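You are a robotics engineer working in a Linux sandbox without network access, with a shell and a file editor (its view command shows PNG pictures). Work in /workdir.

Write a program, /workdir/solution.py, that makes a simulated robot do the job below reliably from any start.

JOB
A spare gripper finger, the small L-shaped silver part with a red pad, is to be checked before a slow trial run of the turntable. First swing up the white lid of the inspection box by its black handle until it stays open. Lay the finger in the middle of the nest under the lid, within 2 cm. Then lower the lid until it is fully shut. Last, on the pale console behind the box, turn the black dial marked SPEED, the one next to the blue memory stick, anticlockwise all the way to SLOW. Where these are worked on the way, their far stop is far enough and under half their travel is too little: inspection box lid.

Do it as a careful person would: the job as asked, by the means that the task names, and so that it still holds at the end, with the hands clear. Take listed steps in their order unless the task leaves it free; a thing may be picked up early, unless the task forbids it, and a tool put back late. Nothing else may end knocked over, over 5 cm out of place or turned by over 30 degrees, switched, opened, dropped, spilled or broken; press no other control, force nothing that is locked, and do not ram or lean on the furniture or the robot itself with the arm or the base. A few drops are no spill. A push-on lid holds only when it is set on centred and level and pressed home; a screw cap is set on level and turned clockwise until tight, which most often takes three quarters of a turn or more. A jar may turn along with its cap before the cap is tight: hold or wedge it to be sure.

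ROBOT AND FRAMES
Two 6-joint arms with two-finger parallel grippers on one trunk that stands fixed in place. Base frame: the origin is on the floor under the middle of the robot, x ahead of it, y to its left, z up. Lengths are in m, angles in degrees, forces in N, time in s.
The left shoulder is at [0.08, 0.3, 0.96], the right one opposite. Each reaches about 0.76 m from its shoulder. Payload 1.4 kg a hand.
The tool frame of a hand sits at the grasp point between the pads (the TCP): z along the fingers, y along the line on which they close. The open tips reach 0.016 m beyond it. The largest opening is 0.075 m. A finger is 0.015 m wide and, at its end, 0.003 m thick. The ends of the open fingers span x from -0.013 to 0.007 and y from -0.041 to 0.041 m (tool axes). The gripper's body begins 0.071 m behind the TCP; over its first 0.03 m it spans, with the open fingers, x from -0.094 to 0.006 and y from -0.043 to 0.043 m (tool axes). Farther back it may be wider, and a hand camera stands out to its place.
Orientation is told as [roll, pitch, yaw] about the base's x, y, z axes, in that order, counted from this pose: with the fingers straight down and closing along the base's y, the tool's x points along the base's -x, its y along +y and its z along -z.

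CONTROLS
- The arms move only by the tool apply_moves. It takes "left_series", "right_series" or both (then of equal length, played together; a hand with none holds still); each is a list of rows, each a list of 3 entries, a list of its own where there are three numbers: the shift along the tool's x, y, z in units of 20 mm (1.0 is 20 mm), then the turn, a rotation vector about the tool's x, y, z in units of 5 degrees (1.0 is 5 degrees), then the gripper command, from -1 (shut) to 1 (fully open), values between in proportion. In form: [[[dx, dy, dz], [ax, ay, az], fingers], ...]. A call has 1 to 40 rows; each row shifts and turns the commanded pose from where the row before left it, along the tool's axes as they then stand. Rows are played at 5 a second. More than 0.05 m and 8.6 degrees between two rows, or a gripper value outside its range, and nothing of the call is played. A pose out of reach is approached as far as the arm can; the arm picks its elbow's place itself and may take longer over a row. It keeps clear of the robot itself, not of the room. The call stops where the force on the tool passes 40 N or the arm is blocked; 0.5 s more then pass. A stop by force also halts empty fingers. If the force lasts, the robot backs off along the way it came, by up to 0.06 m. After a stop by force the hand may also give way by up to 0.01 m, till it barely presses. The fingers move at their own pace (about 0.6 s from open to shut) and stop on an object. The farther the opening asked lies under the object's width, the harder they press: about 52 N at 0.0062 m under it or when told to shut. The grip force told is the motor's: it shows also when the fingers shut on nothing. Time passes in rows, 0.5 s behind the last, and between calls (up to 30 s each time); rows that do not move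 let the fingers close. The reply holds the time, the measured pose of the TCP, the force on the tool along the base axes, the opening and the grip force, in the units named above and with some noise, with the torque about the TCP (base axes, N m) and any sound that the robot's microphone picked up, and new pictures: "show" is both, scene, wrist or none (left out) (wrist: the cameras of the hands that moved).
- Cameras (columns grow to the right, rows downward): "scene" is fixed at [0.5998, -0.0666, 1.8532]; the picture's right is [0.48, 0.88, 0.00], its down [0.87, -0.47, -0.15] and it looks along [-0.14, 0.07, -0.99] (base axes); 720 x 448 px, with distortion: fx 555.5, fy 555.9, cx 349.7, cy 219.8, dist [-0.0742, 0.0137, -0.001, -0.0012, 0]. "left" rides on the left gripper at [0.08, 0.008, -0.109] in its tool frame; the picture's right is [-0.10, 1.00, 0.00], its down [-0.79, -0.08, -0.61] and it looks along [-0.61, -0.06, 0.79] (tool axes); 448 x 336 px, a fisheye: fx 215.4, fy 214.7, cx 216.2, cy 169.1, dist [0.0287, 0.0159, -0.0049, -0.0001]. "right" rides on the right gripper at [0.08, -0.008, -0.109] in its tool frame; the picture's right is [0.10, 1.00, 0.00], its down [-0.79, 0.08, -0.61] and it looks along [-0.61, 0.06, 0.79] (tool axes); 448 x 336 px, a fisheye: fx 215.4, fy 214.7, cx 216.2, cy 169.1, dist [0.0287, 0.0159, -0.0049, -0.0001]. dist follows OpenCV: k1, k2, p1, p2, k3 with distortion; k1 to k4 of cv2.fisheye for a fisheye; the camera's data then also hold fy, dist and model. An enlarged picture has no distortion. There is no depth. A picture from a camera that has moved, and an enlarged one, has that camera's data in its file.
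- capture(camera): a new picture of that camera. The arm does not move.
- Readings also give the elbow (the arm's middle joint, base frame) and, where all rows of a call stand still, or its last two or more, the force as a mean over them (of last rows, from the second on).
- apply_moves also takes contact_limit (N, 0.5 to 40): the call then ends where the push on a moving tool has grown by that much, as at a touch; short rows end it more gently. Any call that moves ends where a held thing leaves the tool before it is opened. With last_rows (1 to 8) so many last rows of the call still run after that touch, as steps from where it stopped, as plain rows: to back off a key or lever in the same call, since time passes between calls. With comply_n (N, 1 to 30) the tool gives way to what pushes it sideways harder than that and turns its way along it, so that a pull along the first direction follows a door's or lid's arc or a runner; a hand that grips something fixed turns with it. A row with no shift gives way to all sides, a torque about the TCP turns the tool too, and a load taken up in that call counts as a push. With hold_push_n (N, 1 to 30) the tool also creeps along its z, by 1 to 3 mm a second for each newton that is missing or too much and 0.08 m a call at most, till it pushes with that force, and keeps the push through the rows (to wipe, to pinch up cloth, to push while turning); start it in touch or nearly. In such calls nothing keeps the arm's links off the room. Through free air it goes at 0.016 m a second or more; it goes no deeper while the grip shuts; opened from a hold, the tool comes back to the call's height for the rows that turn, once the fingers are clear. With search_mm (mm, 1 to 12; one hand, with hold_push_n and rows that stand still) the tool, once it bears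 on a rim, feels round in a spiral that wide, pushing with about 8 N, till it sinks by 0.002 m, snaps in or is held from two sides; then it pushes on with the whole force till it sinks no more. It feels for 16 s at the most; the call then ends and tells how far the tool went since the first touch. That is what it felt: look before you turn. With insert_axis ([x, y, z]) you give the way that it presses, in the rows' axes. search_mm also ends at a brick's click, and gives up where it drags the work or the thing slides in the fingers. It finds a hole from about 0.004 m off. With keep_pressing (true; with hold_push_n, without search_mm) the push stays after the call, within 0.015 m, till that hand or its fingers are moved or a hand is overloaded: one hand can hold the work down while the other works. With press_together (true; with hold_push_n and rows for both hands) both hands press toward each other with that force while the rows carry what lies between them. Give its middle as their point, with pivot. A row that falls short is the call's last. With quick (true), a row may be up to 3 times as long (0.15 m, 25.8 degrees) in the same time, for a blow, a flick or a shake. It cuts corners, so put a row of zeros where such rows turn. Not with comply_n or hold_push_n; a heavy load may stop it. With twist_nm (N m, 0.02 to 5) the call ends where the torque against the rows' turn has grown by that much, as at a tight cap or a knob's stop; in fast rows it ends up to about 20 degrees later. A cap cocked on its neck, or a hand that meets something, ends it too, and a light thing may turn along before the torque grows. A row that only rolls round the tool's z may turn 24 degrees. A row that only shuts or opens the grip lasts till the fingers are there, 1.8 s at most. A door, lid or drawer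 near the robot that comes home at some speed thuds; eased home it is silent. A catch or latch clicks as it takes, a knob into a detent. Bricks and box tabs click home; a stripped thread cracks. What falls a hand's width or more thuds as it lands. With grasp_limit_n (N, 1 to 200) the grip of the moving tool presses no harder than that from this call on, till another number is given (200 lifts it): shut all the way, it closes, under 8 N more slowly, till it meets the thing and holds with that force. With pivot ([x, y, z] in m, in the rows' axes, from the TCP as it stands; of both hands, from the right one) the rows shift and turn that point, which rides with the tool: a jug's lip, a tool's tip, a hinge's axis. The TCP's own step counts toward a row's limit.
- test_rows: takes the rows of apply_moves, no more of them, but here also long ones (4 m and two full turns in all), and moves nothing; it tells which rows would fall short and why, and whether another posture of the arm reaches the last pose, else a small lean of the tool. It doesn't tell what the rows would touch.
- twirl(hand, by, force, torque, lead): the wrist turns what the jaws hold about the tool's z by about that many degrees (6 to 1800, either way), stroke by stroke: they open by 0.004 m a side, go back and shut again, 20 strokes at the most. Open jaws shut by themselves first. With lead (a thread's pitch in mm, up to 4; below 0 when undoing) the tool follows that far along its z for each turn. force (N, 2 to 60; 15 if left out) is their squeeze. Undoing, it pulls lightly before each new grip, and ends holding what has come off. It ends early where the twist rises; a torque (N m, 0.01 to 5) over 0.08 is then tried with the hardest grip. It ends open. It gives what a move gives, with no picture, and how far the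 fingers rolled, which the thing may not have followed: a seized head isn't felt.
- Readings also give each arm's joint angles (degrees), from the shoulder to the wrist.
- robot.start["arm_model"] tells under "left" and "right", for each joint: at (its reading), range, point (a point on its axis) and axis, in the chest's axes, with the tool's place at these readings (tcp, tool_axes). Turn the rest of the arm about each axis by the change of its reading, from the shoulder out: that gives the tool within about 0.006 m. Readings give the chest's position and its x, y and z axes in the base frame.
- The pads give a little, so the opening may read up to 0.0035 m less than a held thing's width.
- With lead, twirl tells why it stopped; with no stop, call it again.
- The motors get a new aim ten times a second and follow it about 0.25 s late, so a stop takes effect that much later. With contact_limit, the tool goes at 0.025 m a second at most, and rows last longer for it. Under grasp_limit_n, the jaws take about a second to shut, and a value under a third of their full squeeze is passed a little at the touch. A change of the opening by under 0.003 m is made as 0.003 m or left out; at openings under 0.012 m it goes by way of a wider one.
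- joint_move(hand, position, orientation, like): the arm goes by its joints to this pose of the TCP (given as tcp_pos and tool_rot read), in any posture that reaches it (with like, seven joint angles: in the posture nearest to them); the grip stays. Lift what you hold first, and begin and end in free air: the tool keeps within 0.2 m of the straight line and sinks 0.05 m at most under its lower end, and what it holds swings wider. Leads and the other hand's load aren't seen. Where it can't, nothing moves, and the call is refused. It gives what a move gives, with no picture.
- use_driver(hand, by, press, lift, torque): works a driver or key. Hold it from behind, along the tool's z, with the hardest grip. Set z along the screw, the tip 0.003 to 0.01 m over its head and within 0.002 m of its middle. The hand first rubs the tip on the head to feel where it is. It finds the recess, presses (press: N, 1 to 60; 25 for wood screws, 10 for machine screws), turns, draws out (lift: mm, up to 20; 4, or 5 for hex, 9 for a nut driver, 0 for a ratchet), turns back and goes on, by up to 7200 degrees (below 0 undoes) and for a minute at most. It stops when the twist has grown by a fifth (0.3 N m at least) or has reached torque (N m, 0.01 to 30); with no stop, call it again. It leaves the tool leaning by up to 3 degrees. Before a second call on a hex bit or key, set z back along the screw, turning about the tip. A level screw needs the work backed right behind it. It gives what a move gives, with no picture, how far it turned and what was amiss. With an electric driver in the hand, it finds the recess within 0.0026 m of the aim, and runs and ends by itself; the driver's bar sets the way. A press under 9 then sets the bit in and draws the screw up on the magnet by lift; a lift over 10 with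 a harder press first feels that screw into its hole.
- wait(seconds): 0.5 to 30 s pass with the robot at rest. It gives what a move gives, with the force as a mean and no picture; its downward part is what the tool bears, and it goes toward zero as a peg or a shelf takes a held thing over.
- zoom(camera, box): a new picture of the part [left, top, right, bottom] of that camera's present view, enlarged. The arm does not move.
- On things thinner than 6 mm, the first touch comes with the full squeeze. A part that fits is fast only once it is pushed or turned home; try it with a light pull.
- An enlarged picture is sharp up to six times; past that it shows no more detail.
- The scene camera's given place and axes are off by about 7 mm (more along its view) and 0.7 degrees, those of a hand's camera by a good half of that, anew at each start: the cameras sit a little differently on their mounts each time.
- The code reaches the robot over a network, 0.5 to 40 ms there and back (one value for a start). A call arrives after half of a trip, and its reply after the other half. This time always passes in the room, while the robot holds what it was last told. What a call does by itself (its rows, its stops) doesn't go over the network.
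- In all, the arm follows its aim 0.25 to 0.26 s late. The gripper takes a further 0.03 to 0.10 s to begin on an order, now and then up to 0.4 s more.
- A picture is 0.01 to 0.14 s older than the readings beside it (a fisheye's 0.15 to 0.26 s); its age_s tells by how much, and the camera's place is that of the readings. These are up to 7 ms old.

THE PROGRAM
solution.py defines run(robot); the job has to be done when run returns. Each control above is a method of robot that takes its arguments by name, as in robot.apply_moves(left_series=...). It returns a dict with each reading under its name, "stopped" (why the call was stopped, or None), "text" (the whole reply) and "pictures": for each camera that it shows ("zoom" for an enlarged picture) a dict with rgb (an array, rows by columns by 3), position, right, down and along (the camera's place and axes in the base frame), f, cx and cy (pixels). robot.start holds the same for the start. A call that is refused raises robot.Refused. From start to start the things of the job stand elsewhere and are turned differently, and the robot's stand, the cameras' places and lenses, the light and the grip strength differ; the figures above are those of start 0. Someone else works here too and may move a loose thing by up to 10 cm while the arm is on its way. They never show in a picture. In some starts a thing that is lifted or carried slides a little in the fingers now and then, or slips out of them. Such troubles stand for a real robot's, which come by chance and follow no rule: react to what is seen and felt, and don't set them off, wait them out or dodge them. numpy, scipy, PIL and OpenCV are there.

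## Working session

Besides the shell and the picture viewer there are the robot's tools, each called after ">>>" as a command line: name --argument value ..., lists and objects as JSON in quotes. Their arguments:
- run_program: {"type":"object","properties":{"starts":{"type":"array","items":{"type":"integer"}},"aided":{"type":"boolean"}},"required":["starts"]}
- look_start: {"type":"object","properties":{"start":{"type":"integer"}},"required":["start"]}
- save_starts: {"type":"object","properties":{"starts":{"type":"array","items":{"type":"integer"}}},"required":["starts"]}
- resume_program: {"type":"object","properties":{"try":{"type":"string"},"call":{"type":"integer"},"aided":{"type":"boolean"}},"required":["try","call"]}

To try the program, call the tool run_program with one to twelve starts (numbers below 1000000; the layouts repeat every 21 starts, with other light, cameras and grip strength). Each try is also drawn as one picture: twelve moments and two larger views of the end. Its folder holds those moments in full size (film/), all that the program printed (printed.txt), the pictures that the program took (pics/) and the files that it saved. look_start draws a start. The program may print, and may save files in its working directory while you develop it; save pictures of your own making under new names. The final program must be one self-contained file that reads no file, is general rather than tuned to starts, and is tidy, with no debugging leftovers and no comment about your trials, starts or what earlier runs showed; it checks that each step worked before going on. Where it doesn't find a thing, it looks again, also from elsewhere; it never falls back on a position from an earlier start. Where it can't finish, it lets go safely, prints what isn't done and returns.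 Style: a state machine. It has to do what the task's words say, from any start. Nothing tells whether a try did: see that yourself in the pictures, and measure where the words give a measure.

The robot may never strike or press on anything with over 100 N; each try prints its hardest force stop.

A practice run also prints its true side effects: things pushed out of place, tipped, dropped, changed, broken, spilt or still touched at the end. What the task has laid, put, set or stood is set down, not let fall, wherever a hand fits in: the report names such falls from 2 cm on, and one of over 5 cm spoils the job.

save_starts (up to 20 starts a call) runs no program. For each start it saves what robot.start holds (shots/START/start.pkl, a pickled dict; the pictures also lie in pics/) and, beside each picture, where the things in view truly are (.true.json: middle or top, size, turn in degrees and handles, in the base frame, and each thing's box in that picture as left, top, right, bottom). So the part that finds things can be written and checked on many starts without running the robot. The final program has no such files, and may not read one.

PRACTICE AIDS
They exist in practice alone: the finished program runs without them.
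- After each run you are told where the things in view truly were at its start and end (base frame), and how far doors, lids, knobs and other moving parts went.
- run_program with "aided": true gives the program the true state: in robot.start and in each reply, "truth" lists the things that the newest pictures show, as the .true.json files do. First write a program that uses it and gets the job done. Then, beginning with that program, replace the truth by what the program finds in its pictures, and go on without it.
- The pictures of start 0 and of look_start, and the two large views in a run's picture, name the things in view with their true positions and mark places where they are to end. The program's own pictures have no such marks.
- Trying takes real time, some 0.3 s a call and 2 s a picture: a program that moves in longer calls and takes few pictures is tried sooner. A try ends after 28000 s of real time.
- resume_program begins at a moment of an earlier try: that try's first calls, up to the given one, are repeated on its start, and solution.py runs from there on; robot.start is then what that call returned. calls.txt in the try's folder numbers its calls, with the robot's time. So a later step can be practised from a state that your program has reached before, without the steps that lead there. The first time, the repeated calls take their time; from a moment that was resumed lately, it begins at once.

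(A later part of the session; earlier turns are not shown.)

```bash
cd /workdir && ls -la . src tools && cat tools/build.sh && cat src/a_geom.py src/b_cell.py src/c_arm.py
```

```text
.:
total 68
drwxr-xr-x  9 agent agent  4096 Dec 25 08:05 .
drwxr-xr-x 22 root  root   4096 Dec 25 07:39 ..
drwxr-xr-x  2 agent agent  4096 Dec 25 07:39 pics
drwxr-xr-x 14 agent agent  4096 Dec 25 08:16 runs
drwxr-xr-x 42 agent agent  4096 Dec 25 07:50 shots
-rw-r--r--  1 agent agent 29256 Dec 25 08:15 solution.py
drwxr-xr-x  2 agent agent  4096 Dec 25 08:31 src
drwxr-xr-x  3 agent agent  4096 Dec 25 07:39 start0
drwxr-xr-x  2 agent agent  4096 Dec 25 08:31 tools
drwxr-xr-x  2 agent agent  4096 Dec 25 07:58 view

src:
total 64
drwxr-xr-x 2 agent agent  4096 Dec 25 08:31 .
drwxr-xr-x 9 agent agent  4096 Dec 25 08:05 ..
-rw-r--r-- 1 agent agent  2118 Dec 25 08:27 a_geom.py
-rw-r--r-- 1 agent agent  2761 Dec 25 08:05 b_cell.py
-rw-r--r-- 1 agent agent  4522 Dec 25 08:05 c_arm.py
-rw-r--r-- 1 agent agent 15470 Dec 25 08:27 d_vision.py
-rw-r--r-- 1 agent agent  7438 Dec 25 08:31 e_find.py
-rw-r--r-- 1 agent agent  9190 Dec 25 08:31 f_hand.py
-rw-r--r-- 1 agent agent  2542 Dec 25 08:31 g_plans.py

tools:
total 224
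drwxr-xr-x 2 agent agent  4096 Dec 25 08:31 .
drwxr-xr-x 9 agent agent  4096 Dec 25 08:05 ..
-rw-r--r-- 1 agent agent   100 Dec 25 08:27 build.sh
-rw-r--r-- 1 agent agent   608 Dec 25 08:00 cams.pkl
-rw-r--r-- 1 agent agent  3352 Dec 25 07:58 core0.py
-rw-r--r-- 1 agent agent 45575 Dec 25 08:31 cur.py
-rw-r--r-- 1 agent agent 43309 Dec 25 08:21 err.pkl
-rw-r--r-- 1 agent agent  1534 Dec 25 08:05 exp_hand.py
-rw-r--r-- 1 agent agent  2668 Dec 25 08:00 lib.py
-rw-r--r-- 1 agent agent 44041 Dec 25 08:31 main.py
-rw-r--r-- 1 agent agent  3748 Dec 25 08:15 poses.txt
-rw-r--r-- 1 agent agent   982 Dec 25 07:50 summ.py
-rw-r--r-- 1 agent agent   809 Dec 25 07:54 t1.py
-rw-r--r-- 1 agent agent  1514 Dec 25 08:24 t10.py
-rw-r--r-- 1 agent agent  2099 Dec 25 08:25 t11.py
-rw-r--r-- 1 agent agent   931 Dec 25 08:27 t12.py
-rw-r--r-- 1 agent agent   606 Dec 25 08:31 t13.py
-rw-r--r-- 1 agent agent  1219 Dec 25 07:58 t2.py
-rw-r--r-- 1 agent agent  2790 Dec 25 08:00 t3.py
-rw-r--r-- 1 agent agent   956 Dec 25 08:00 t4.py
-rw-r--r-- 1 agent agent   831 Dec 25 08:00 t5.py
-rw-r--r-- 1 agent agent   968 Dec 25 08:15 t6.py
-rw-r--r-- 1 agent agent  1435 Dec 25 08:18 t7.py
-rw-r--r-- 1 agent agent   948 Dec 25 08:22 t8.py
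-rw-r--r-- 1 agent agent  1430 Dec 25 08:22 t9.py
cd /workdir; cat src/[a-z]_*.py > tools/main.py; cat tools/main.py tools/exp_hand.py > tools/cur.py
from dataclasses import dataclass, replace
from itertools import combinations, product

import cv2
import numpy as np
from scipy.optimize import least_squares
from scipy.spatial.transform import Rotation

# ---------------------------------------------------------------- geometry

DOWN = np.diag([-1.0, 1.0, -1.0])  # tool axes at roll = pitch = yaw = 0


def rot(axes, degrees):
    return Rotation.from_euler(axes, degrees, degrees=True).as_matrix()


def pose(position=(0.0, 0.0, 0.0), axes=np.eye(3)):
    """A 4 x 4 pose; both arguments may be stacks."""
    position, axes = np.asarray(position, float), np.asarray(axes, float)
    out = np.zeros(np.broadcast_shapes(position.shape[:-1], axes.shape[:-2]) + (4, 4))
    out[..., :3, :3], out[..., :3, 3], out[..., 3, 3] = axes, position, 1.0
    return out


def inv(frame):
    return np.linalg.inv(frame)


def carry(frame, points):
    """Points given in a frame (or in each of a stack of frames), told in its parent."""
    points = np.asarray(points, float)
    if points.ndim == 1:
        return frame[..., :3, :3] @ points + frame[..., :3, 3]
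    return points @ np.swapaxes(frame[..., :3, :3], -1, -2) + frame[..., None, :3, 3]


def turned_about(point, axes):
    return pose(point, axes) @ pose(-np.asarray(point, float))


def nudge(step):
    """The pose for a shift (first three) and a rotation vector (last three)."""
    step = np.asarray(step, float)
    return pose(step[..., :3], Rotation.from_rotvec(step[..., 3:]).as_matrix())


def step_of(frame):
    return np.r_[frame[:3, 3], Rotation.from_matrix(frame[:3, :3]).as_rotvec()]


def unit(vectors):
    vectors = np.asarray(vectors, float)
    return vectors / (np.linalg.norm(vectors, axis=-1, keepdims=True) + 1e-12)


def line_between(start, end, shift=0.02, turn=6.0):
    """Poses along the straight way from start (left out) to end."""
    step = step_of(inv(start) @ end)
    count = max(np.linalg.norm(step[:3]) / shift, np.degrees(np.linalg.norm(step[3:])) / turn)
    count = max(1, int(np.ceil(count)))
    return start @ nudge(np.arange(1, count + 1)[:, None] / count * step)


# ---------------------------------------------------------------- the cell
# The inspection box and the console are bolted to one bench. Their drawing is given in the
# cell frame: origin on the floor under the lid's middle, x along the hinge, y from the hinge
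# toward the handle. Where that frame lies is found in the pictures.

BENCH_TOP = 0.800
BASE_TOP = 0.828
CONSOLE_TOP = 0.861
HINGE = np.array([0.0, -0.067, 0.837])
HANDLE = np.array([0.0, 0.039, 0.921])
LID_TRAVEL = 95.0
DIAL = np.array([-0.008, -0.322, 0.880])
DIAL_TOP = 0.889


def block(x0, x1, y0, y1, z0, z1, frame=np.eye(4)):
    """A solid block, as the inverse of its pose and its half sizes."""
    low, high = np.array([x0, y0, z0]), np.array([x1, y1, z1])
    return inv(frame @ pose((low + high) / 2)), (high - low) / 2


def lid_frame(angle):
    return turned_about(HINGE, rot("x", angle))


def solids(lid_angle):
    lid = lid_frame(lid_angle)
    return {
        "bench": block(-0.130, 1.2, -0.395, 0.383, 0.0, BENCH_TOP),
        "left post": block(-0.135, -0.095, 0.348, 0.388, 0.0, 1.6),
        "right post": block(-0.135, -0.095, -0.400, -0.360, 0.0, 1.6),
        "beam": block(-0.135, -0.095, -0.400, 0.388, 1.50, 1.6),
        "base": block(-0.085, 0.085, -0.080, 0.1155, BENCH_TOP, BASE_TOP),
        "check button": block(-0.061, -0.039, 0.076, 0.098, BASE_TOP, 0.834),
        "lid": block(-0.0745, 0.0745, -0.061, 0.056, 0.829, 0.885, lid),
        "handle": block(-0.051, 0.051, 0.034, 0.044, 0.885, 0.926, lid),
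        "console": block(-0.094, 0.3125, -0.3545, -0.1675, BENCH_TOP, CONSOLE_TOP),
        "buttons": block(-0.076, 0.108, -0.225, -0.197, CONSOLE_TOP, 0.866),
        "stick": block(-0.080, -0.060, -0.327, -0.317, CONSOLE_TOP, 0.918),
        "dial": block(-0.022, 0.006, -0.341, -0.303, CONSOLE_TOP, DIAL_TOP),
        "other dials": block(0.057, 0.255, -0.345, -0.300, CONSOLE_TOP, 0.892),
        "stop button": block(0.250, 0.294, -0.233, -0.189, CONSOLE_TOP, 0.910),
        "screws": block(0.118, 0.150, -0.010, 0.100, BENCH_TOP, 0.813),
        "plates": block(0.165, 0.470, -0.130, 0.102, BENCH_TOP, 0.835),
    }


def distance_to(solid, points):
    frame, half = solid
    over = np.abs(carry(frame, points)) - half
    return np.linalg.norm(np.maximum(over, 0), axis=-1) + np.minimum(over.max(axis=-1), 0)


def hidden_by(solid, eye, points, shrink=0.002):
    """Which of the points the solid hides from the eye."""
    frame, half = solid
    start = carry(frame, eye)
    way = carry(frame, points) - start + 1e-12
    near, far = (shrink - half - start) / way, (half - shrink - start) / way
    enter, leave = np.minimum(near, far).max(axis=1), np.maximum(near, far).min(axis=1)
    return (enter < leave) & (enter < 1) & (leave > 0)


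# ---------------------------------------------------------------- the arms

SIGN = {"left": 1.0, "right": -1.0}
JOINT_LOW = np.array([-148.0, -88.0, 2.0, -88.0, 2.0, -118.0])
JOINT_HIGH = np.array([173.0, 118.0, 175.0, 88.0, 178.0, 118.0])
UPPER_ARM, FOREARM, FOREARM_OFFSET, WRIST = 0.264, 0.245, 0.060, 0.0738
TCP_FROM_WRIST = np.array([0.044, 0.0, 0.1665])
TIP = 0.016
MAX_OPENING = 0.075


def shoulder(side):
    return np.array([0.06, 0.3 * SIGN[side], 0.96])


def link_frames(side, joints):
    """Frames of the upper arm, forearm, wrist link and tool for a stack of joint angles."""
    sign, q = SIGN[side], np.atleast_2d(joints).T[:, :, None]
    upper = pose(shoulder(side), rot("z", -sign * q[0])) @ pose([0.02, 0, 0], rot("y", q[1]))
    fore = upper @ pose([0, 0, UPPER_ARM], rot("y", q[2]))
    wrist = fore @ pose([-FOREARM_OFFSET, 0, FOREARM], rot("y", q[3]))
    roll = wrist @ pose([0, 0, WRIST], rot("x", -sign * (q[4] - 90)) @ rot("z", -sign * q[5]))
    return upper, fore, wrist, roll @ pose(TCP_FROM_WRIST)


def solve_joints(side, tools):
    """Joint angles for a stack of tool poses, and how much reach is to spare (m)."""
    sign, tools = SIGN[side], np.reshape(tools, (-1, 4, 4))
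    wrist = carry(tools, -TCP_FROM_WRIST) - shoulder(side)
    heading = np.degrees(np.arctan2(wrist[:, 1], wrist[:, 0]))
    local = rot("z", -heading[:, None]) @ tools[:, :3, :3]
    pitch = np.arctan2(local[:, 0, 2], local[:, 2, 2]) % (2 * np.pi)
    swing = -np.arcsin(np.clip(local[:, 1, 2], -1, 1))
    rest = Rotation.from_euler("YX", np.c_[pitch, swing]).inv().as_matrix() @ local
    roll = np.arctan2(rest[:, 1, 0], rest[:, 0, 0])
    out = np.hypot(wrist[:, 0], wrist[:, 1]) - 0.02 - WRIST * np.sin(pitch)
    up = wrist[:, 2] - WRIST * np.cos(pitch)
    fore, span = np.hypot(FOREARM, FOREARM_OFFSET), np.hypot(out, up)
    bend = np.arccos(np.clip((span**2 - UPPER_ARM**2 - fore**2) / (2 * UPPER_ARM * fore), -1, 1))
    lift = np.arctan2(out, up) - np.arctan2(fore * np.sin(bend), UPPER_ARM + fore * np.cos(bend))
    elbow = bend + np.arctan2(FOREARM_OFFSET, FOREARM)
    joints = np.degrees(np.c_[-sign * np.radians(heading), lift, elbow, pitch - lift - elbow,
                              np.pi / 2 - sign * swing, -sign * roll])
    to_limit = np.minimum(joints - JOINT_LOW, JOINT_HIGH - joints).min(axis=1)
    return joints, np.minimum(UPPER_ARM + fore - span, 0.003 * to_limit)


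# A jaw's sections, from the tip back: z, least x and thickness, in the tool frame.
JAW = [(TIP, -0.006, 0.003), (0.0, -0.016, 0.008), (-0.015, -0.032, 0.015),
       (-0.030, -0.057, 0.024), (-0.047, -0.096, 0.034), (-0.060, -0.096, 0.038)]


def jaw_points(way, opening):
    return np.array([(x, way * (opening / 2 + out), z) for z, back, thick in JAW
                     for x in np.linspace(0.006, back, 2 + int(-back / 0.025)) for out in (0, thick)])


def hand_balls(side, opening):
    """Balls (x, y, z, radius) in the tool frame that stand for the hand behind its jaws."""
    body = [(x, y, -0.075, 0.018) for x in (-0.008, -0.045, -0.085) for y in (-0.03, 0.0, 0.03)]
    motors = [(-0.044, 0.0, z, 0.033) for z in (-0.11, -0.14, -0.17)] + [(-0.095, 0.0, -0.10, 0.02)]
    camera = [(x, 0.004 * SIGN[side], -0.122, 0.009) for x in (0.005, 0.025, 0.045, 0.065)]
    return np.array(body + motors + camera + [(0.088, 0.008 * SIGN[side], -0.119, 0.021)])


UPPER_BALLS = np.array([(0, 0, z, 0.045) for z in (0.13, 0.20, 0.264)])
FORE_BALLS = np.array([(-FOREARM_OFFSET, 0, z, 0.042) for z in np.linspace(0.03, FOREARM, 7)])
WRIST_BALLS = np.array([(0, 0, 0.035, 0.04), (-0.055, 0, WRIST, 0.038), (-0.05, 0, 0.035, 0.03)])


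def clearance(side, joints, opening, cell, things, spare_jaws=()):
    """Least gap between the arm and the solids, for each of a stack of joint angles.

    The jaws may touch the solids named in spare_jaws."""
    jaws = np.vstack([jaw_points(way, opening) for way in (-1, 1)])
    parts = (UPPER_BALLS, FORE_BALLS, WRIST_BALLS,
             np.vstack([hand_balls(side, opening), np.c_[jaws, np.zeros(len(jaws))]]))
    points = np.concatenate([carry(inv(cell) @ frame, balls[:, :3])
                             for frame, balls in zip(link_frames(side, joints), parts)], axis=1)
    radii = np.vstack(parts)[:, 3]
    gap = np.full(len(points), np.inf)
    for name, solid in things.items():
        count = len(radii) - len(jaws) * (name in spare_jaws)
        gap = np.minimum(gap, (distance_to(solid, points[:, :count]) - radii[:count]).min(axis=1))
    return gap
```

```bash
cd /workdir && cat src/d_vision.py src/e_find.py
```

```text
# ---------------------------------------------------------------- cameras and outlines


class View:
    """A picture with its camera. The pose is the camera's, as the robot tells it."""

    def __init__(self, picture):
        self.rgb = picture["rgb"]
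        left, _, right = np.linalg.svd(np.column_stack([picture[k] for k in ("right", "down", "along")]))
        self.pose = pose(picture["position"], left @ right)
        self.focal = np.array([picture["f"], picture.get("fy", picture["f"])])
        self.centre = np.array([picture["cx"], picture["cy"]])
        self.model, self.dist = picture.get("model"), picture.get("dist")
        self.blind = np.zeros(self.rgb.shape[:2], np.uint8)
        self._slopes = {}

    def pixels(self, points):
        """Where points in the camera's frame appear; far outside if they can't be seen."""
        depth = np.maximum(points[..., 2:], 1e-3)
        flat, k = points[..., :2] / depth, self.dist
        square = (flat**2).sum(axis=-1, keepdims=True)
        if self.model == "fisheye":
            angle = np.arctan(np.sqrt(square) + 1e-9)
            bent = np.polyval([k[3], k[2], k[1], k[0], 1], angle**2)
            flat = np.where(angle > 1.12, 9.0, flat * angle * bent / np.sqrt(square + 1e-18))
        elif self.model == "radial":
            skew = 2 * flat * (flat @ [k[3], k[2]])[..., None] + square * np.array([k[3], k[2]])
            flat = np.where(square > 2, 9.0, flat * np.polyval([k[4], k[1], k[0], 1], square) + skew)
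        return np.clip(flat * self.focal + self.centre, -9999, 9999)

    def rays(self, pixels):
        """Directions in the camera's frame that lead to these pixels."""
        pixels = np.reshape(pixels, (-1, 2))
        flat = np.clip((pixels - self.centre) / self.focal, -1.1, 1.1)
        for _ in range(30):
            flat = flat + (pixels - self.pixels(np.c_[flat, np.ones(len(flat))])).clip(-20, 20) / self.focal
        return np.c_[flat, np.ones(len(flat))]

    def on_level(self, pixels, camera, height):
        """Where the rays through these pixels meet a level plane; nan if they don't."""
        rays = self.rays(pixels) @ camera[:3, :3].T
        length = (height - camera[2, 3]) / np.where(rays[:, 2:] < -0.05, rays[:, 2:], np.nan)
        return camera[:3, 3] + length * rays

    def spots(self, colour):
        """Middles and areas of the patches of a colour, judged against the picture's own cast."""
        smooth = cv2.GaussianBlur(self.rgb, (0, 0), 0.7) + 10.0
        tone = np.log(smooth / np.median(smooth[smooth.sum(axis=2) >= np.median(smooth.sum(axis=2))], axis=0))
        red, green, blue = cv2.split(tone)
        mask = {"red": (red - green > 0.30) & (green - blue < 0.5 * (red - green)),
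                "orange": (red - green > 0.12) & (green - blue > 0.5),
                "green": (green - red > 0.35) & (green - blue > 0.2),
                "blue": (blue - red > 0.55) & (blue - green > 0.3)}[colour]
        _, _, stats, middles = cv2.connectedComponentsWithStats((mask & (self.blind == 0)).astype(np.uint8))
        return middles[1:], stats[1:, cv2.CC_STAT_AREA]

    def sees(self, pixels, margin=3):
        height, width = self.blind.shape
        inside = ((pixels >= margin) & (pixels < [width - 1 - margin, height - 1 - margin])).all(axis=-1)
        return inside & (sample(self.blind, pixels) == 0)

    def slopes(self, blur):
        """Gradients of brightness and of two colour contrasts, as (rows, columns, 3, 2)."""
        if blur not in self._slopes:
            tone = np.log(self.rgb + 0.25 * np.median(self.rgb) + 8).astype(np.float32)
            red, green, blue = cv2.split(cv2.GaussianBlur(tone, (0, 0), blur))
            planes = cv2.merge([(red + green + blue) / 3, (red - green) / 2, (red + green) / 4 - blue / 2])
            self._slopes[blur] = np.stack([cv2.Sobel(planes, cv2.CV_32F, 1, 0), cv2.Sobel(planes, cv2.CV_32F, 0, 1)],
                                          axis=-1) * (blur + 0.7) / 8
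        return self._slopes[blur]


def sample(image, pixels):
    index = np.rint(pixels).astype(int)
    return image[np.clip(index[..., 1], 0, image.shape[0] - 1), np.clip(index[..., 0], 0, image.shape[1] - 1)]


def sample_smoothly(image, pixels):
    """The image's values between its pixels, for a table of places."""
    planes = image.reshape(*image.shape[:2], -1)
    where = pixels.astype(np.float32)
    values = [cv2.remap(np.ascontiguousarray(planes[..., k]), where, None, cv2.INTER_LINEAR,
                        borderMode=cv2.BORDER_REPLICATE) for k in range(planes.shape[2])]
    return np.stack(values, axis=-1).reshape(pixels.shape[:-1] + image.shape[2:])


# An outline is an array with a row for each point on an edge: its place, the edge's direction,
# a direction across the edge toward its darker side (zero if not known), and a weight.

def edge(start, end, darker=(0, 0, 0), weight=1.0, spacing=0.005):
    start, end = np.array(start, float), np.array(end, float)
    count = max(2, round(np.linalg.norm(end - start) / spacing))
    places = start + (np.arange(count)[:, None] + 0.5) / count * (end - start)
    return np.hstack([places, np.tile(np.r_[unit(end - start), darker, weight], (count, 1))])


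def circle(x, y, z, radius, dark=0, weight=1.0, count=14):
    """A level circle; dark is 1 if it is darker inside, -1 if outside."""
    angles = np.arange(count) * 2 * np.pi / count
    out = np.c_[np.cos(angles), np.sin(angles), np.zeros(count)]
    return np.c_[[x, y, z] + radius * out, np.cross([0, 0, 1], out), -dark * out, np.full(count, weight)]


def polygon(corners, z, dark=0, weight=1.0, spacing=0.005):
    """A level polygon with its corners anticlockwise."""
    corners = np.c_[corners, np.full(len(corners), z)]
    return np.vstack([edge(a, b, dark * np.cross([0, 0, 1], unit(b - a)), weight, spacing)
                      for a, b in zip(corners, np.roll(corners, -1, axis=0))])


def rectangle(x0, x1, y0, y1, z, dark=0, weight=1.0, spacing=0.005):
    return polygon([(x0, y0), (x1, y0), (x1, y1), (x0, y1)], z, dark, weight, spacing)


def rod(start, end, radius, eye, weight=1.0, spacing=0.004):
    """The two sides of a dark round rod, as seen from the eye."""
    start, end = np.array(start, float), np.array(end, float)
    across = unit(np.cross(end - start, start - eye))
    return np.vstack([edge(start + way * radius * across, end + way * radius * across, -way * across, weight, spacing)
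                      for way in (-1, 1)])


def block_edges(x0, x1, y0, y1, z0, z1, eye, rounding=0.0, dark=0, weight=1.0, spacing=0.008):
    """The edges of a block that show from the eye; dark tells of its rim against what lies behind."""
    ends, found = np.array([[x0, x1], [y0, y1], [z0, z1]]), []
    for along, (high_a, high_b) in product(range(3), product((0, 1), repeat=2)):
        a, b = (along + 1) % 3, (along + 2) % 3
        out_a, out_b = np.eye(3)[a] * (2 * high_a - 1), np.eye(3)[b] * (2 * high_b - 1)
        axis = np.eye(3)[a] * ends[a, high_a] + np.eye(3)[b] * ends[b, high_b]
        facing = [(eye - axis) @ out > 0 for out in (out_a, out_b)]
        if not any(facing):
            continue
        axis -= rounding * (out_a + out_b)
        out = unit(out_a + out_b)
        if not all(facing):
            across = unit(np.cross(np.eye(3)[along], axis - eye))
            out = across * np.sign(across @ out)
        start, end = (axis + rounding * out + np.eye(3)[along] * (ends[along, k] + (1 - 2 * k) * rounding)
                      for k in (0, 1))
        found.append(edge(start, end, -dark * out * (not all(facing)), weight, spacing))
    return np.vstack(found)


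def moved(frame, outline):
    axes = frame[:3, :3].T
    return np.c_[carry(frame, outline[:, :3]), outline[:, 3:6] @ axes, outline[:, 6:9] @ axes, outline[:, 9]]


def unhidden(outline, eye, things):
    hidden = np.any([hidden_by(solid, eye, outline[:, :3]) for solid in things], axis=0)
    return outline[~hidden]


def lid_outline(eye, angle):
    frame = lid_frame(angle)
    eye = carry(inv(frame), eye)
    y, z = HANDLE[1:]
    return moved(frame, np.vstack(
        [block_edges(-0.0745, 0.0745, -0.061, 0.056, 0.829, 0.885, eye, 0.004, weight=0.6),
         rod((-0.038, y, z), (0.038, y, z), 0.005, eye, 1.5)]
        + [rod((x, y, 0.887), (x, y, z - 0.008), 0.005, eye, 1.5) for x in (-0.046, 0.046)]))


def cell_outline(eye, lid_angle):
    """The edges of the box, the console and the bench that show from the eye."""
    parts = [
        block_edges(-0.085, 0.085, -0.080, 0.1155, BENCH_TOP - 0.002, BASE_TOP, eye, 0.002, dark=1),
        rectangle(-0.005, 0.0725, 0.078, 0.1015, 0.832, dark=1, weight=0.6),
        circle(-0.050, 0.087, 0.8335, 0.0105, dark=-1, weight=1.5),
        block_edges(-0.094, 0.3125, -0.3545, -0.1675, BENCH_TOP, CONSOLE_TOP, eye, weight=0.6, spacing=0.012),
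        rectangle(0.120, 0.2295, -0.229, -0.1955, 0.863, dark=1, spacing=0.008),
        circle(0.272, -0.211, CONSOLE_TOP, 0.0355, dark=1, weight=0.6),
        block_edges(-0.085, -0.057, -0.3335, -0.3115, CONSOLE_TOP, 0.869, eye, dark=1, spacing=0.005),
        block_edges(-0.0795, -0.0605, -0.3265, -0.3175, 0.869, 0.918, eye, 0.001, weight=0.6, spacing=0.006),
        rod((0.046, -0.084, 0.805), (0.046, -0.165, 0.805), 0.0045, eye, 0.6, 0.008),
        edge((-0.130, -0.33, BENCH_TOP), (-0.130, 0.32, BENCH_TOP), (-1, 0, 0), 0.6, 0.016),
    ]
    parts += [circle(x, -0.211, 0.865, 0.011, dark=1, weight=1.5) for x in (-0.062, -0.010, 0.094)]
    parts += [circle(0.042, -0.211, 0.863, 0.014, weight=0.6)]
    parts += [circle(x, DIAL[1], 0.865, 0.0135, dark=1) for x in (DIAL[0], 0.074, 0.151)]
    names = ["base", "console", "stick"]
    if lid_angle is not None:
        parts.append(lid_outline(eye, lid_angle))
        names.append("lid")
    things = solids(lid_angle or 0.0)
    return unhidden(np.vstack(parts), eye, [things[name] for name in names])


class Match:
    """An outline laid over a view. Poses are those of the outline's frame in the camera's."""

    def __init__(self, view, outline, frame, margin=3):
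        self.view = view
        self.outline = outline[view.sees(view.pixels(carry(frame, outline[:, :3])), margin)]
        self.places, self.weights = self.outline[:, :3], self.outline[:, 9]
        self.signed = np.any(self.outline[:, 6:9] != 0, axis=1)

    def lay(self, frames):
        """Pixels of the points, and the edges' normals there, pointing to the brighter side."""
        here, ahead, dark = (self.view.pixels(carry(frames, self.places + 0.001 * way))
                             for way in (0, self.outline[:, 3:6], self.outline[:, 6:9]))
        normals = unit((ahead - here)[..., ::-1] * [1, -1])
        return here, np.where((normals * (dark - here)).sum(axis=-1, keepdims=True) > 0, -normals, normals)

    def response(self, slopes, normals, signed):
        """How much like the edge that is sought the gradients are, from 0 to 1."""
        across = (slopes * normals[..., None, :]).sum(axis=-1)
        across[..., 0] = np.where(signed, np.maximum(across[..., 0], 0), across[..., 0])
        power = (across**2).sum(axis=-1)
        return power / ((slopes**2).sum(axis=(-1, -2)) + 0.015**2), power

    def scores(self, frames, blur):
        out = []
        for some in np.array_split(frames, 1 + len(frames) * len(self.places) // 150000):
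            pixels, normals = self.lay(some)
            fit, _ = self.response(sample(self.view.slopes(blur), pixels), normals, self.signed)
            out.append((fit**2 * self.view.sees(pixels, 0)) @ self.weights / (self.weights.sum() + 1e-9))
        return np.concatenate(out)

    def edges_near(self, frame, reach, blur):
        """For each point the best edge within reach along its normal: pixel, normal, trust."""
        pixels, normals = self.lay(frame)
        offsets = np.arange(-reach, reach + 0.01, 0.25)
        probes = pixels[:, None] + offsets[:, None] * normals[:, None]
        fit, power = self.response(sample_smoothly(self.view.slopes(blur), probes), normals[:, None], self.signed[:, None])
        peak = np.zeros(fit.shape, bool)
        peak[:, 1:-1] = (power[:, 1:-1] >= power[:, :-2]) & (power[:, 1:-1] > power[:, 2:])
        worth = peak * fit**2 * self.view.sees(probes, 1)
        best = (worth * np.exp(-0.5 * (offsets / reach) ** 2) * power**0.15).argmax(axis=1)
        rows = np.arange(len(best))
        return probes[rows, best], normals, worth[rows, best]


def fit_outline(view, outline_at, frames_of, spread, blurs=(4.0, 2.5, 1.5), tries=1500):
    """Lay an outline on a view: a search from coarse to fine, then least squares on its edges.

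    frames_of turns a stack of unknowns into poses of the outline in the camera's frame; spread
    tells how far from zero each unknown is to be expected; outline_at gives the outline for an
    eye. Returns the unknowns, the share of the outline found, and the unknowns' covariance."""
    spread, random = np.asarray(spread, float), np.random.default_rng(0)

    def match_at(unknowns):
        frame = frames_of(unknowns[None])[0]
        return Match(view, outline_at(inv(frame)[:3, 3]), frame)

    def refine(unknowns):
        for reach, blur in ((5.0, 1.2), (3.0, 0.8), (2.0, 0.8)):
            match = match_at(unknowns)
            if len(match.places) < 12:
                return unknowns, 0.0, np.diag(spread**2)
            targets, normals, trust = match.edges_near(frames_of(unknowns[None])[0], reach, blur)
            for _ in range(5):
                stack = unknowns + np.vstack([np.zeros_like(spread), np.diag(spread) * 1e-3])
                misses = ((view.pixels(carry(frames_of(stack), match.places)) - targets) * normals).sum(axis=-1)
                miss, slope = misses[0], (misses[1:] - misses[0]).T * 1e3
                hold = trust / (1 + (miss / (0.35 * reach)) ** 2) ** 2
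                weights = hold * match.weights / 1.5**2
                normal = slope.T @ (weights[:, None] * slope) + np.eye(len(spread))
                unknowns = unknowns - spread * np.linalg.solve(normal, slope.T @ (weights * miss) + unknowns / spread)
        return unknowns, hold @ match.weights / match.weights.sum(), np.linalg.inv(normal) * np.outer(spread, spread)

    match, pool, width = match_at(0 * spread), np.zeros((1, len(spread))), 1.2
    for blur in blurs:
        for _ in range(2):
            pool = np.vstack([pool, pool[random.integers(len(pool), size=tries)]
                              + width * spread * random.standard_normal((tries, len(spread)))])
            worth = match.scores(frames_of(pool), blur) - 0.003 * ((pool / spread) ** 2).sum(axis=1)
            pool, width = pool[np.argsort(-worth)[:24]], width * 0.55
        match = match_at(pool[0])
    return max((refine(start) for start in (pool[0], pool[6], pool[20], 0 * spread)), key=lambda found: found[1])


def mask_own_hand(view, tool, opening):
    """Mark what the jaws and the hand's body cover in a hand camera's view."""
    to_camera = inv(view.pose) @ tool
    body = np.array(list(product((0.008, -0.1), (-0.05, 0.0, 0.05), (-0.055, -0.085))))
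    for points in (jaw_points(-1, opening), jaw_points(1, opening), body):
        seen = carry(to_camera, points)
        seen[:, 2] = np.maximum(seen[:, 2], 0.5 * np.linalg.norm(seen[:, :2], axis=1))
        cv2.fillConvexPoly(view.blind, cv2.convexHull(np.rint(view.pixels(seen)).astype(np.int32)), 1)
    view.blind = cv2.dilate(view.blind, np.ones((13, 13), np.uint8))


# ---------------------------------------------------------------- finding things

COLOUR_MARKS = [("orange", (-0.050, 0.087, 0.834)), ("blue", (-0.010, -0.211, 0.866)),
                ("blue", (-0.070, -0.322, 0.900)), ("green", (0.094, -0.211, 0.866)),
                ("red", (0.272, -0.211, 0.900)), ("red", (0.223, -0.322, 0.880))]


def flat_nudge(steps):
    """Poses for a stack of shifts along x and y and turns about z."""
    return nudge(np.c_[steps[:, :2], np.zeros((len(steps), 3)), steps[:, 2]])


def guess_cell(view):
    """The cell's pose from pairs of coloured controls, or None."""
    found = []
    for colour, mark in COLOUR_MARKS:
        middles, areas = view.spots(colour)
        largest = [k for k in np.argsort(-areas)[:8] if areas[k] >= 8]
        places = view.on_level(middles[largest], view.pose, mark[2])
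        found += [(np.array(mark), place) for place in places if np.isfinite(place).all()]
    guesses = []
    for (mark_a, place_a), (mark_b, place_b) in combinations(found, 2):
        drawn, seen = (mark_b - mark_a)[:2], (place_b - place_a)[:2]
        if np.linalg.norm(drawn) > 0.09 and abs(np.linalg.norm(seen) / np.linalg.norm(drawn) - 1) < 0.12:
            axes = rot("z", np.degrees(np.arctan2(seen[1], seen[0]) - np.arctan2(drawn[1], drawn[0])))
            cell = pose((place_a + place_b - axes @ (mark_a + mark_b)) / 2, axes)
            agreeing = {tuple(mark) for mark, place in found if np.linalg.norm(carry(cell, mark) - place) < 0.025}
            frame = inv(view.pose) @ cell
            match = Match(view, cell_outline(inv(frame)[:3, 3], 0.0), frame)
            guesses.append((len(agreeing) + 5 * match.scores(frame[None], 2.5)[0], cell))
    return max(guesses, key=lambda guess: guess[0])[1] if guesses else None


def fit_scene(view, cell, lid_angle):
    """Fit the cell to a view of the fixed camera. Returns the cell's pose, the camera's pose in
    the cell, and the share of the outline that was found."""
    def frames_of(steps):
        return nudge(steps[:, 3:]) @ inv(view.pose) @ cell @ flat_nudge(steps[:, :3])

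    spread = [0.012, 0.012, 0.02, 0.004, 0.004, 0.010, 0.008, 0.008, 0.008]
    steps, share, _ = fit_outline(view, lambda eye: cell_outline(eye, lid_angle), frames_of, spread, (2.5, 1.5), 700)
    return cell @ flat_nudge(steps[None, :3])[0], inv(frames_of(steps[None])[0]), share


# The spare finger in its own frame: origin in its middle, x along its long leg toward the
# padded end, the foot toward -y.
FINGER_CORNERS = np.array([(-0.0275, -0.0148), (-0.0183, -0.0148), (-0.014, 0.0033), (0.0275, 0.0033),
                           (0.0275, 0.011), (0.0125, 0.015), (-0.0275, 0.015)])
FINGER_HOLES = [(-0.022, 0.0072), (-0.0228, -0.007)]
FINGER_HALF = 0.008
FINGER_PAD = np.array([0.017, 0.0018, 0.0])
FINGER_BLOCKS = [block(-0.0275, 0.0275, 0.0033, 0.011, -FINGER_HALF, FINGER_HALF),
                 block(-0.0275, 0.0125, 0.0033, 0.015, -FINGER_HALF, FINGER_HALF),
                 block(-0.0275, -0.0183, -0.0148, 0.015, -FINGER_HALF, FINGER_HALF)]
# The ways it can rest: on either flat side, or on the back of its long leg.
FINGER_RESTS = [pose((0, 0, FINGER_HALF)), pose((0, 0, FINGER_HALF), rot("x", 180)),
                pose((0, 0, 0.015), rot("x", -90))]


def finger_outline(eye):
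    near = FINGER_HALF * np.sign(eye[2])
    parts = [polygon(FINGER_CORNERS, near, spacing=0.003), polygon(FINGER_CORNERS, -near, weight=0.5, spacing=0.003),
             block_edges(0.008, 0.026, 0.0005, 0.0034, -0.006, 0.006, eye, dark=1, spacing=0.003)]
    parts += [edge((x, y, -FINGER_HALF), (x, y, FINGER_HALF), spacing=0.003) for x, y in FINGER_CORNERS[[0, 1, 3, 4, 6]]]
    parts += [circle(x, y, near, 0.002, dark=1, weight=1.5, count=8) for x, y in FINGER_HOLES]
    outline = np.vstack(parts)
    hidden = np.any([hidden_by(solid, eye, outline[:, :3], 0.0004) for solid in FINGER_BLOCKS], axis=0)
    return outline[~hidden]


def jaw_outline():
    """The rims of the fully open jaws as their own hand's camera sees them, in the tool frame."""
    rim = [(0.0413, 0.016), (0.0435, 0.005), (0.0465, -0.010), (0.051, -0.020), (0.055, -0.030),
           (0.059, -0.040), (0.062, -0.048)]
    parts = []
    for way in (-1, 1):
        corners = [(0.005, way * y, z) for y, z in rim]
        parts += [edge(a, b, (0, -way, 0)) for a, b in zip(corners, corners[1:])]
        parts += [edge((0.002, way * 0.037, 0.012), (-0.034, way * 0.037, -0.040), (1, 0, 0)),
                  edge((0.005, way * 0.039, 0.0188), (0.005, way * 0.041, 0.0188), (0, 0, -1))]
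    return np.vstack(parts)


def fit_lid(view, camera, angle, spread):
    """The lid's angle in a view, and the share of its outline found."""
    def frames_of(steps):
        return inv(camera) @ turned_about(HINGE, rot("x", angle + steps))

    steps, share, _ = fit_outline(view, lambda eye: lid_outline(eye, 0.0), frames_of, [spread], tries=60)
    return angle + steps[0], share


def support_height(place):
    """Height of what a thing at this place in the cell rests on."""
    on_base = distance_to(solids(0.0)["base"], np.r_[place[:2], BASE_TOP - 0.001]) < 0
    return BASE_TOP if on_base else BENCH_TOP


def fit_finger(view, camera, guess, spread=(0.003, 0.003, 0.08)):
    """Fit the finger's place and heading to a view, from a guess of its pose in the cell."""
    middle, axes = pose(guess[:3, 3]), pose(axes=guess[:3, :3])
    steps, share, _ = fit_outline(view, finger_outline, lambda steps: inv(camera) @ middle @ flat_nudge(steps) @ axes,
                                  spread, (2.0, 1.2), 250)
    return middle @ flat_nudge(steps[None])[0] @ axes, share


def red_places(view, camera):
    """Places on the bench or the box where a small red patch shows, the largest first."""
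    middles, areas = view.spots("red")
    places = []
    for middle, area in sorted(zip(middles, areas), key=lambda spot: -spot[1]):
        for height in (BENCH_TOP, BASE_TOP):
            place = view.on_level(middle, camera, height + FINGER_HALF)[0]
            if not np.isfinite(place).all() or support_height(place) != height:
                continue
            size = area * (np.linalg.norm(place - camera[:3, 3]) / view.focal[0]) ** 2
            if size < 4e-4 and -0.14 < place[0] < 0.45 and -0.17 < place[1] < 0.40:
                places.append(place)
    return places


def search_finger(view, camera, places):
    """The finger's pose with its pad at one of these places, and the share of its outline found."""
    guesses = []
    for place, rest in product(places, FINGER_RESTS):
        for sector in range(0, 360, 30):
            axes = rot("z", sector + np.arange(-12, 13, 6.0)[:, None]) @ rest[:3, :3]
            middles = place - axes @ FINGER_PAD
            middles[:, 2] = support_height(place) + rest[2, 3]
            shifts = pose([(x, y, 0) for x, y in product((-0.002, 0, 0.002), repeat=2)])
            poses = (shifts[:, None] @ pose(middles, axes)).reshape(-1, 4, 4)
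            frames = inv(camera) @ poses
            match = Match(view, finger_outline(inv(frames[22])[:3, 3]), frames[22])
            if len(match.places) > 40:
                scores = match.scores(frames, 2.0)
                guesses.append((scores.max(), poses[scores.argmax()]))
    best = sorted(guesses, key=lambda guess: -guess[0])[:5]
    return max((fit_finger(view, camera, guess) for _, guess in best), key=lambda fit: fit[1], default=(None, 0.0))
```

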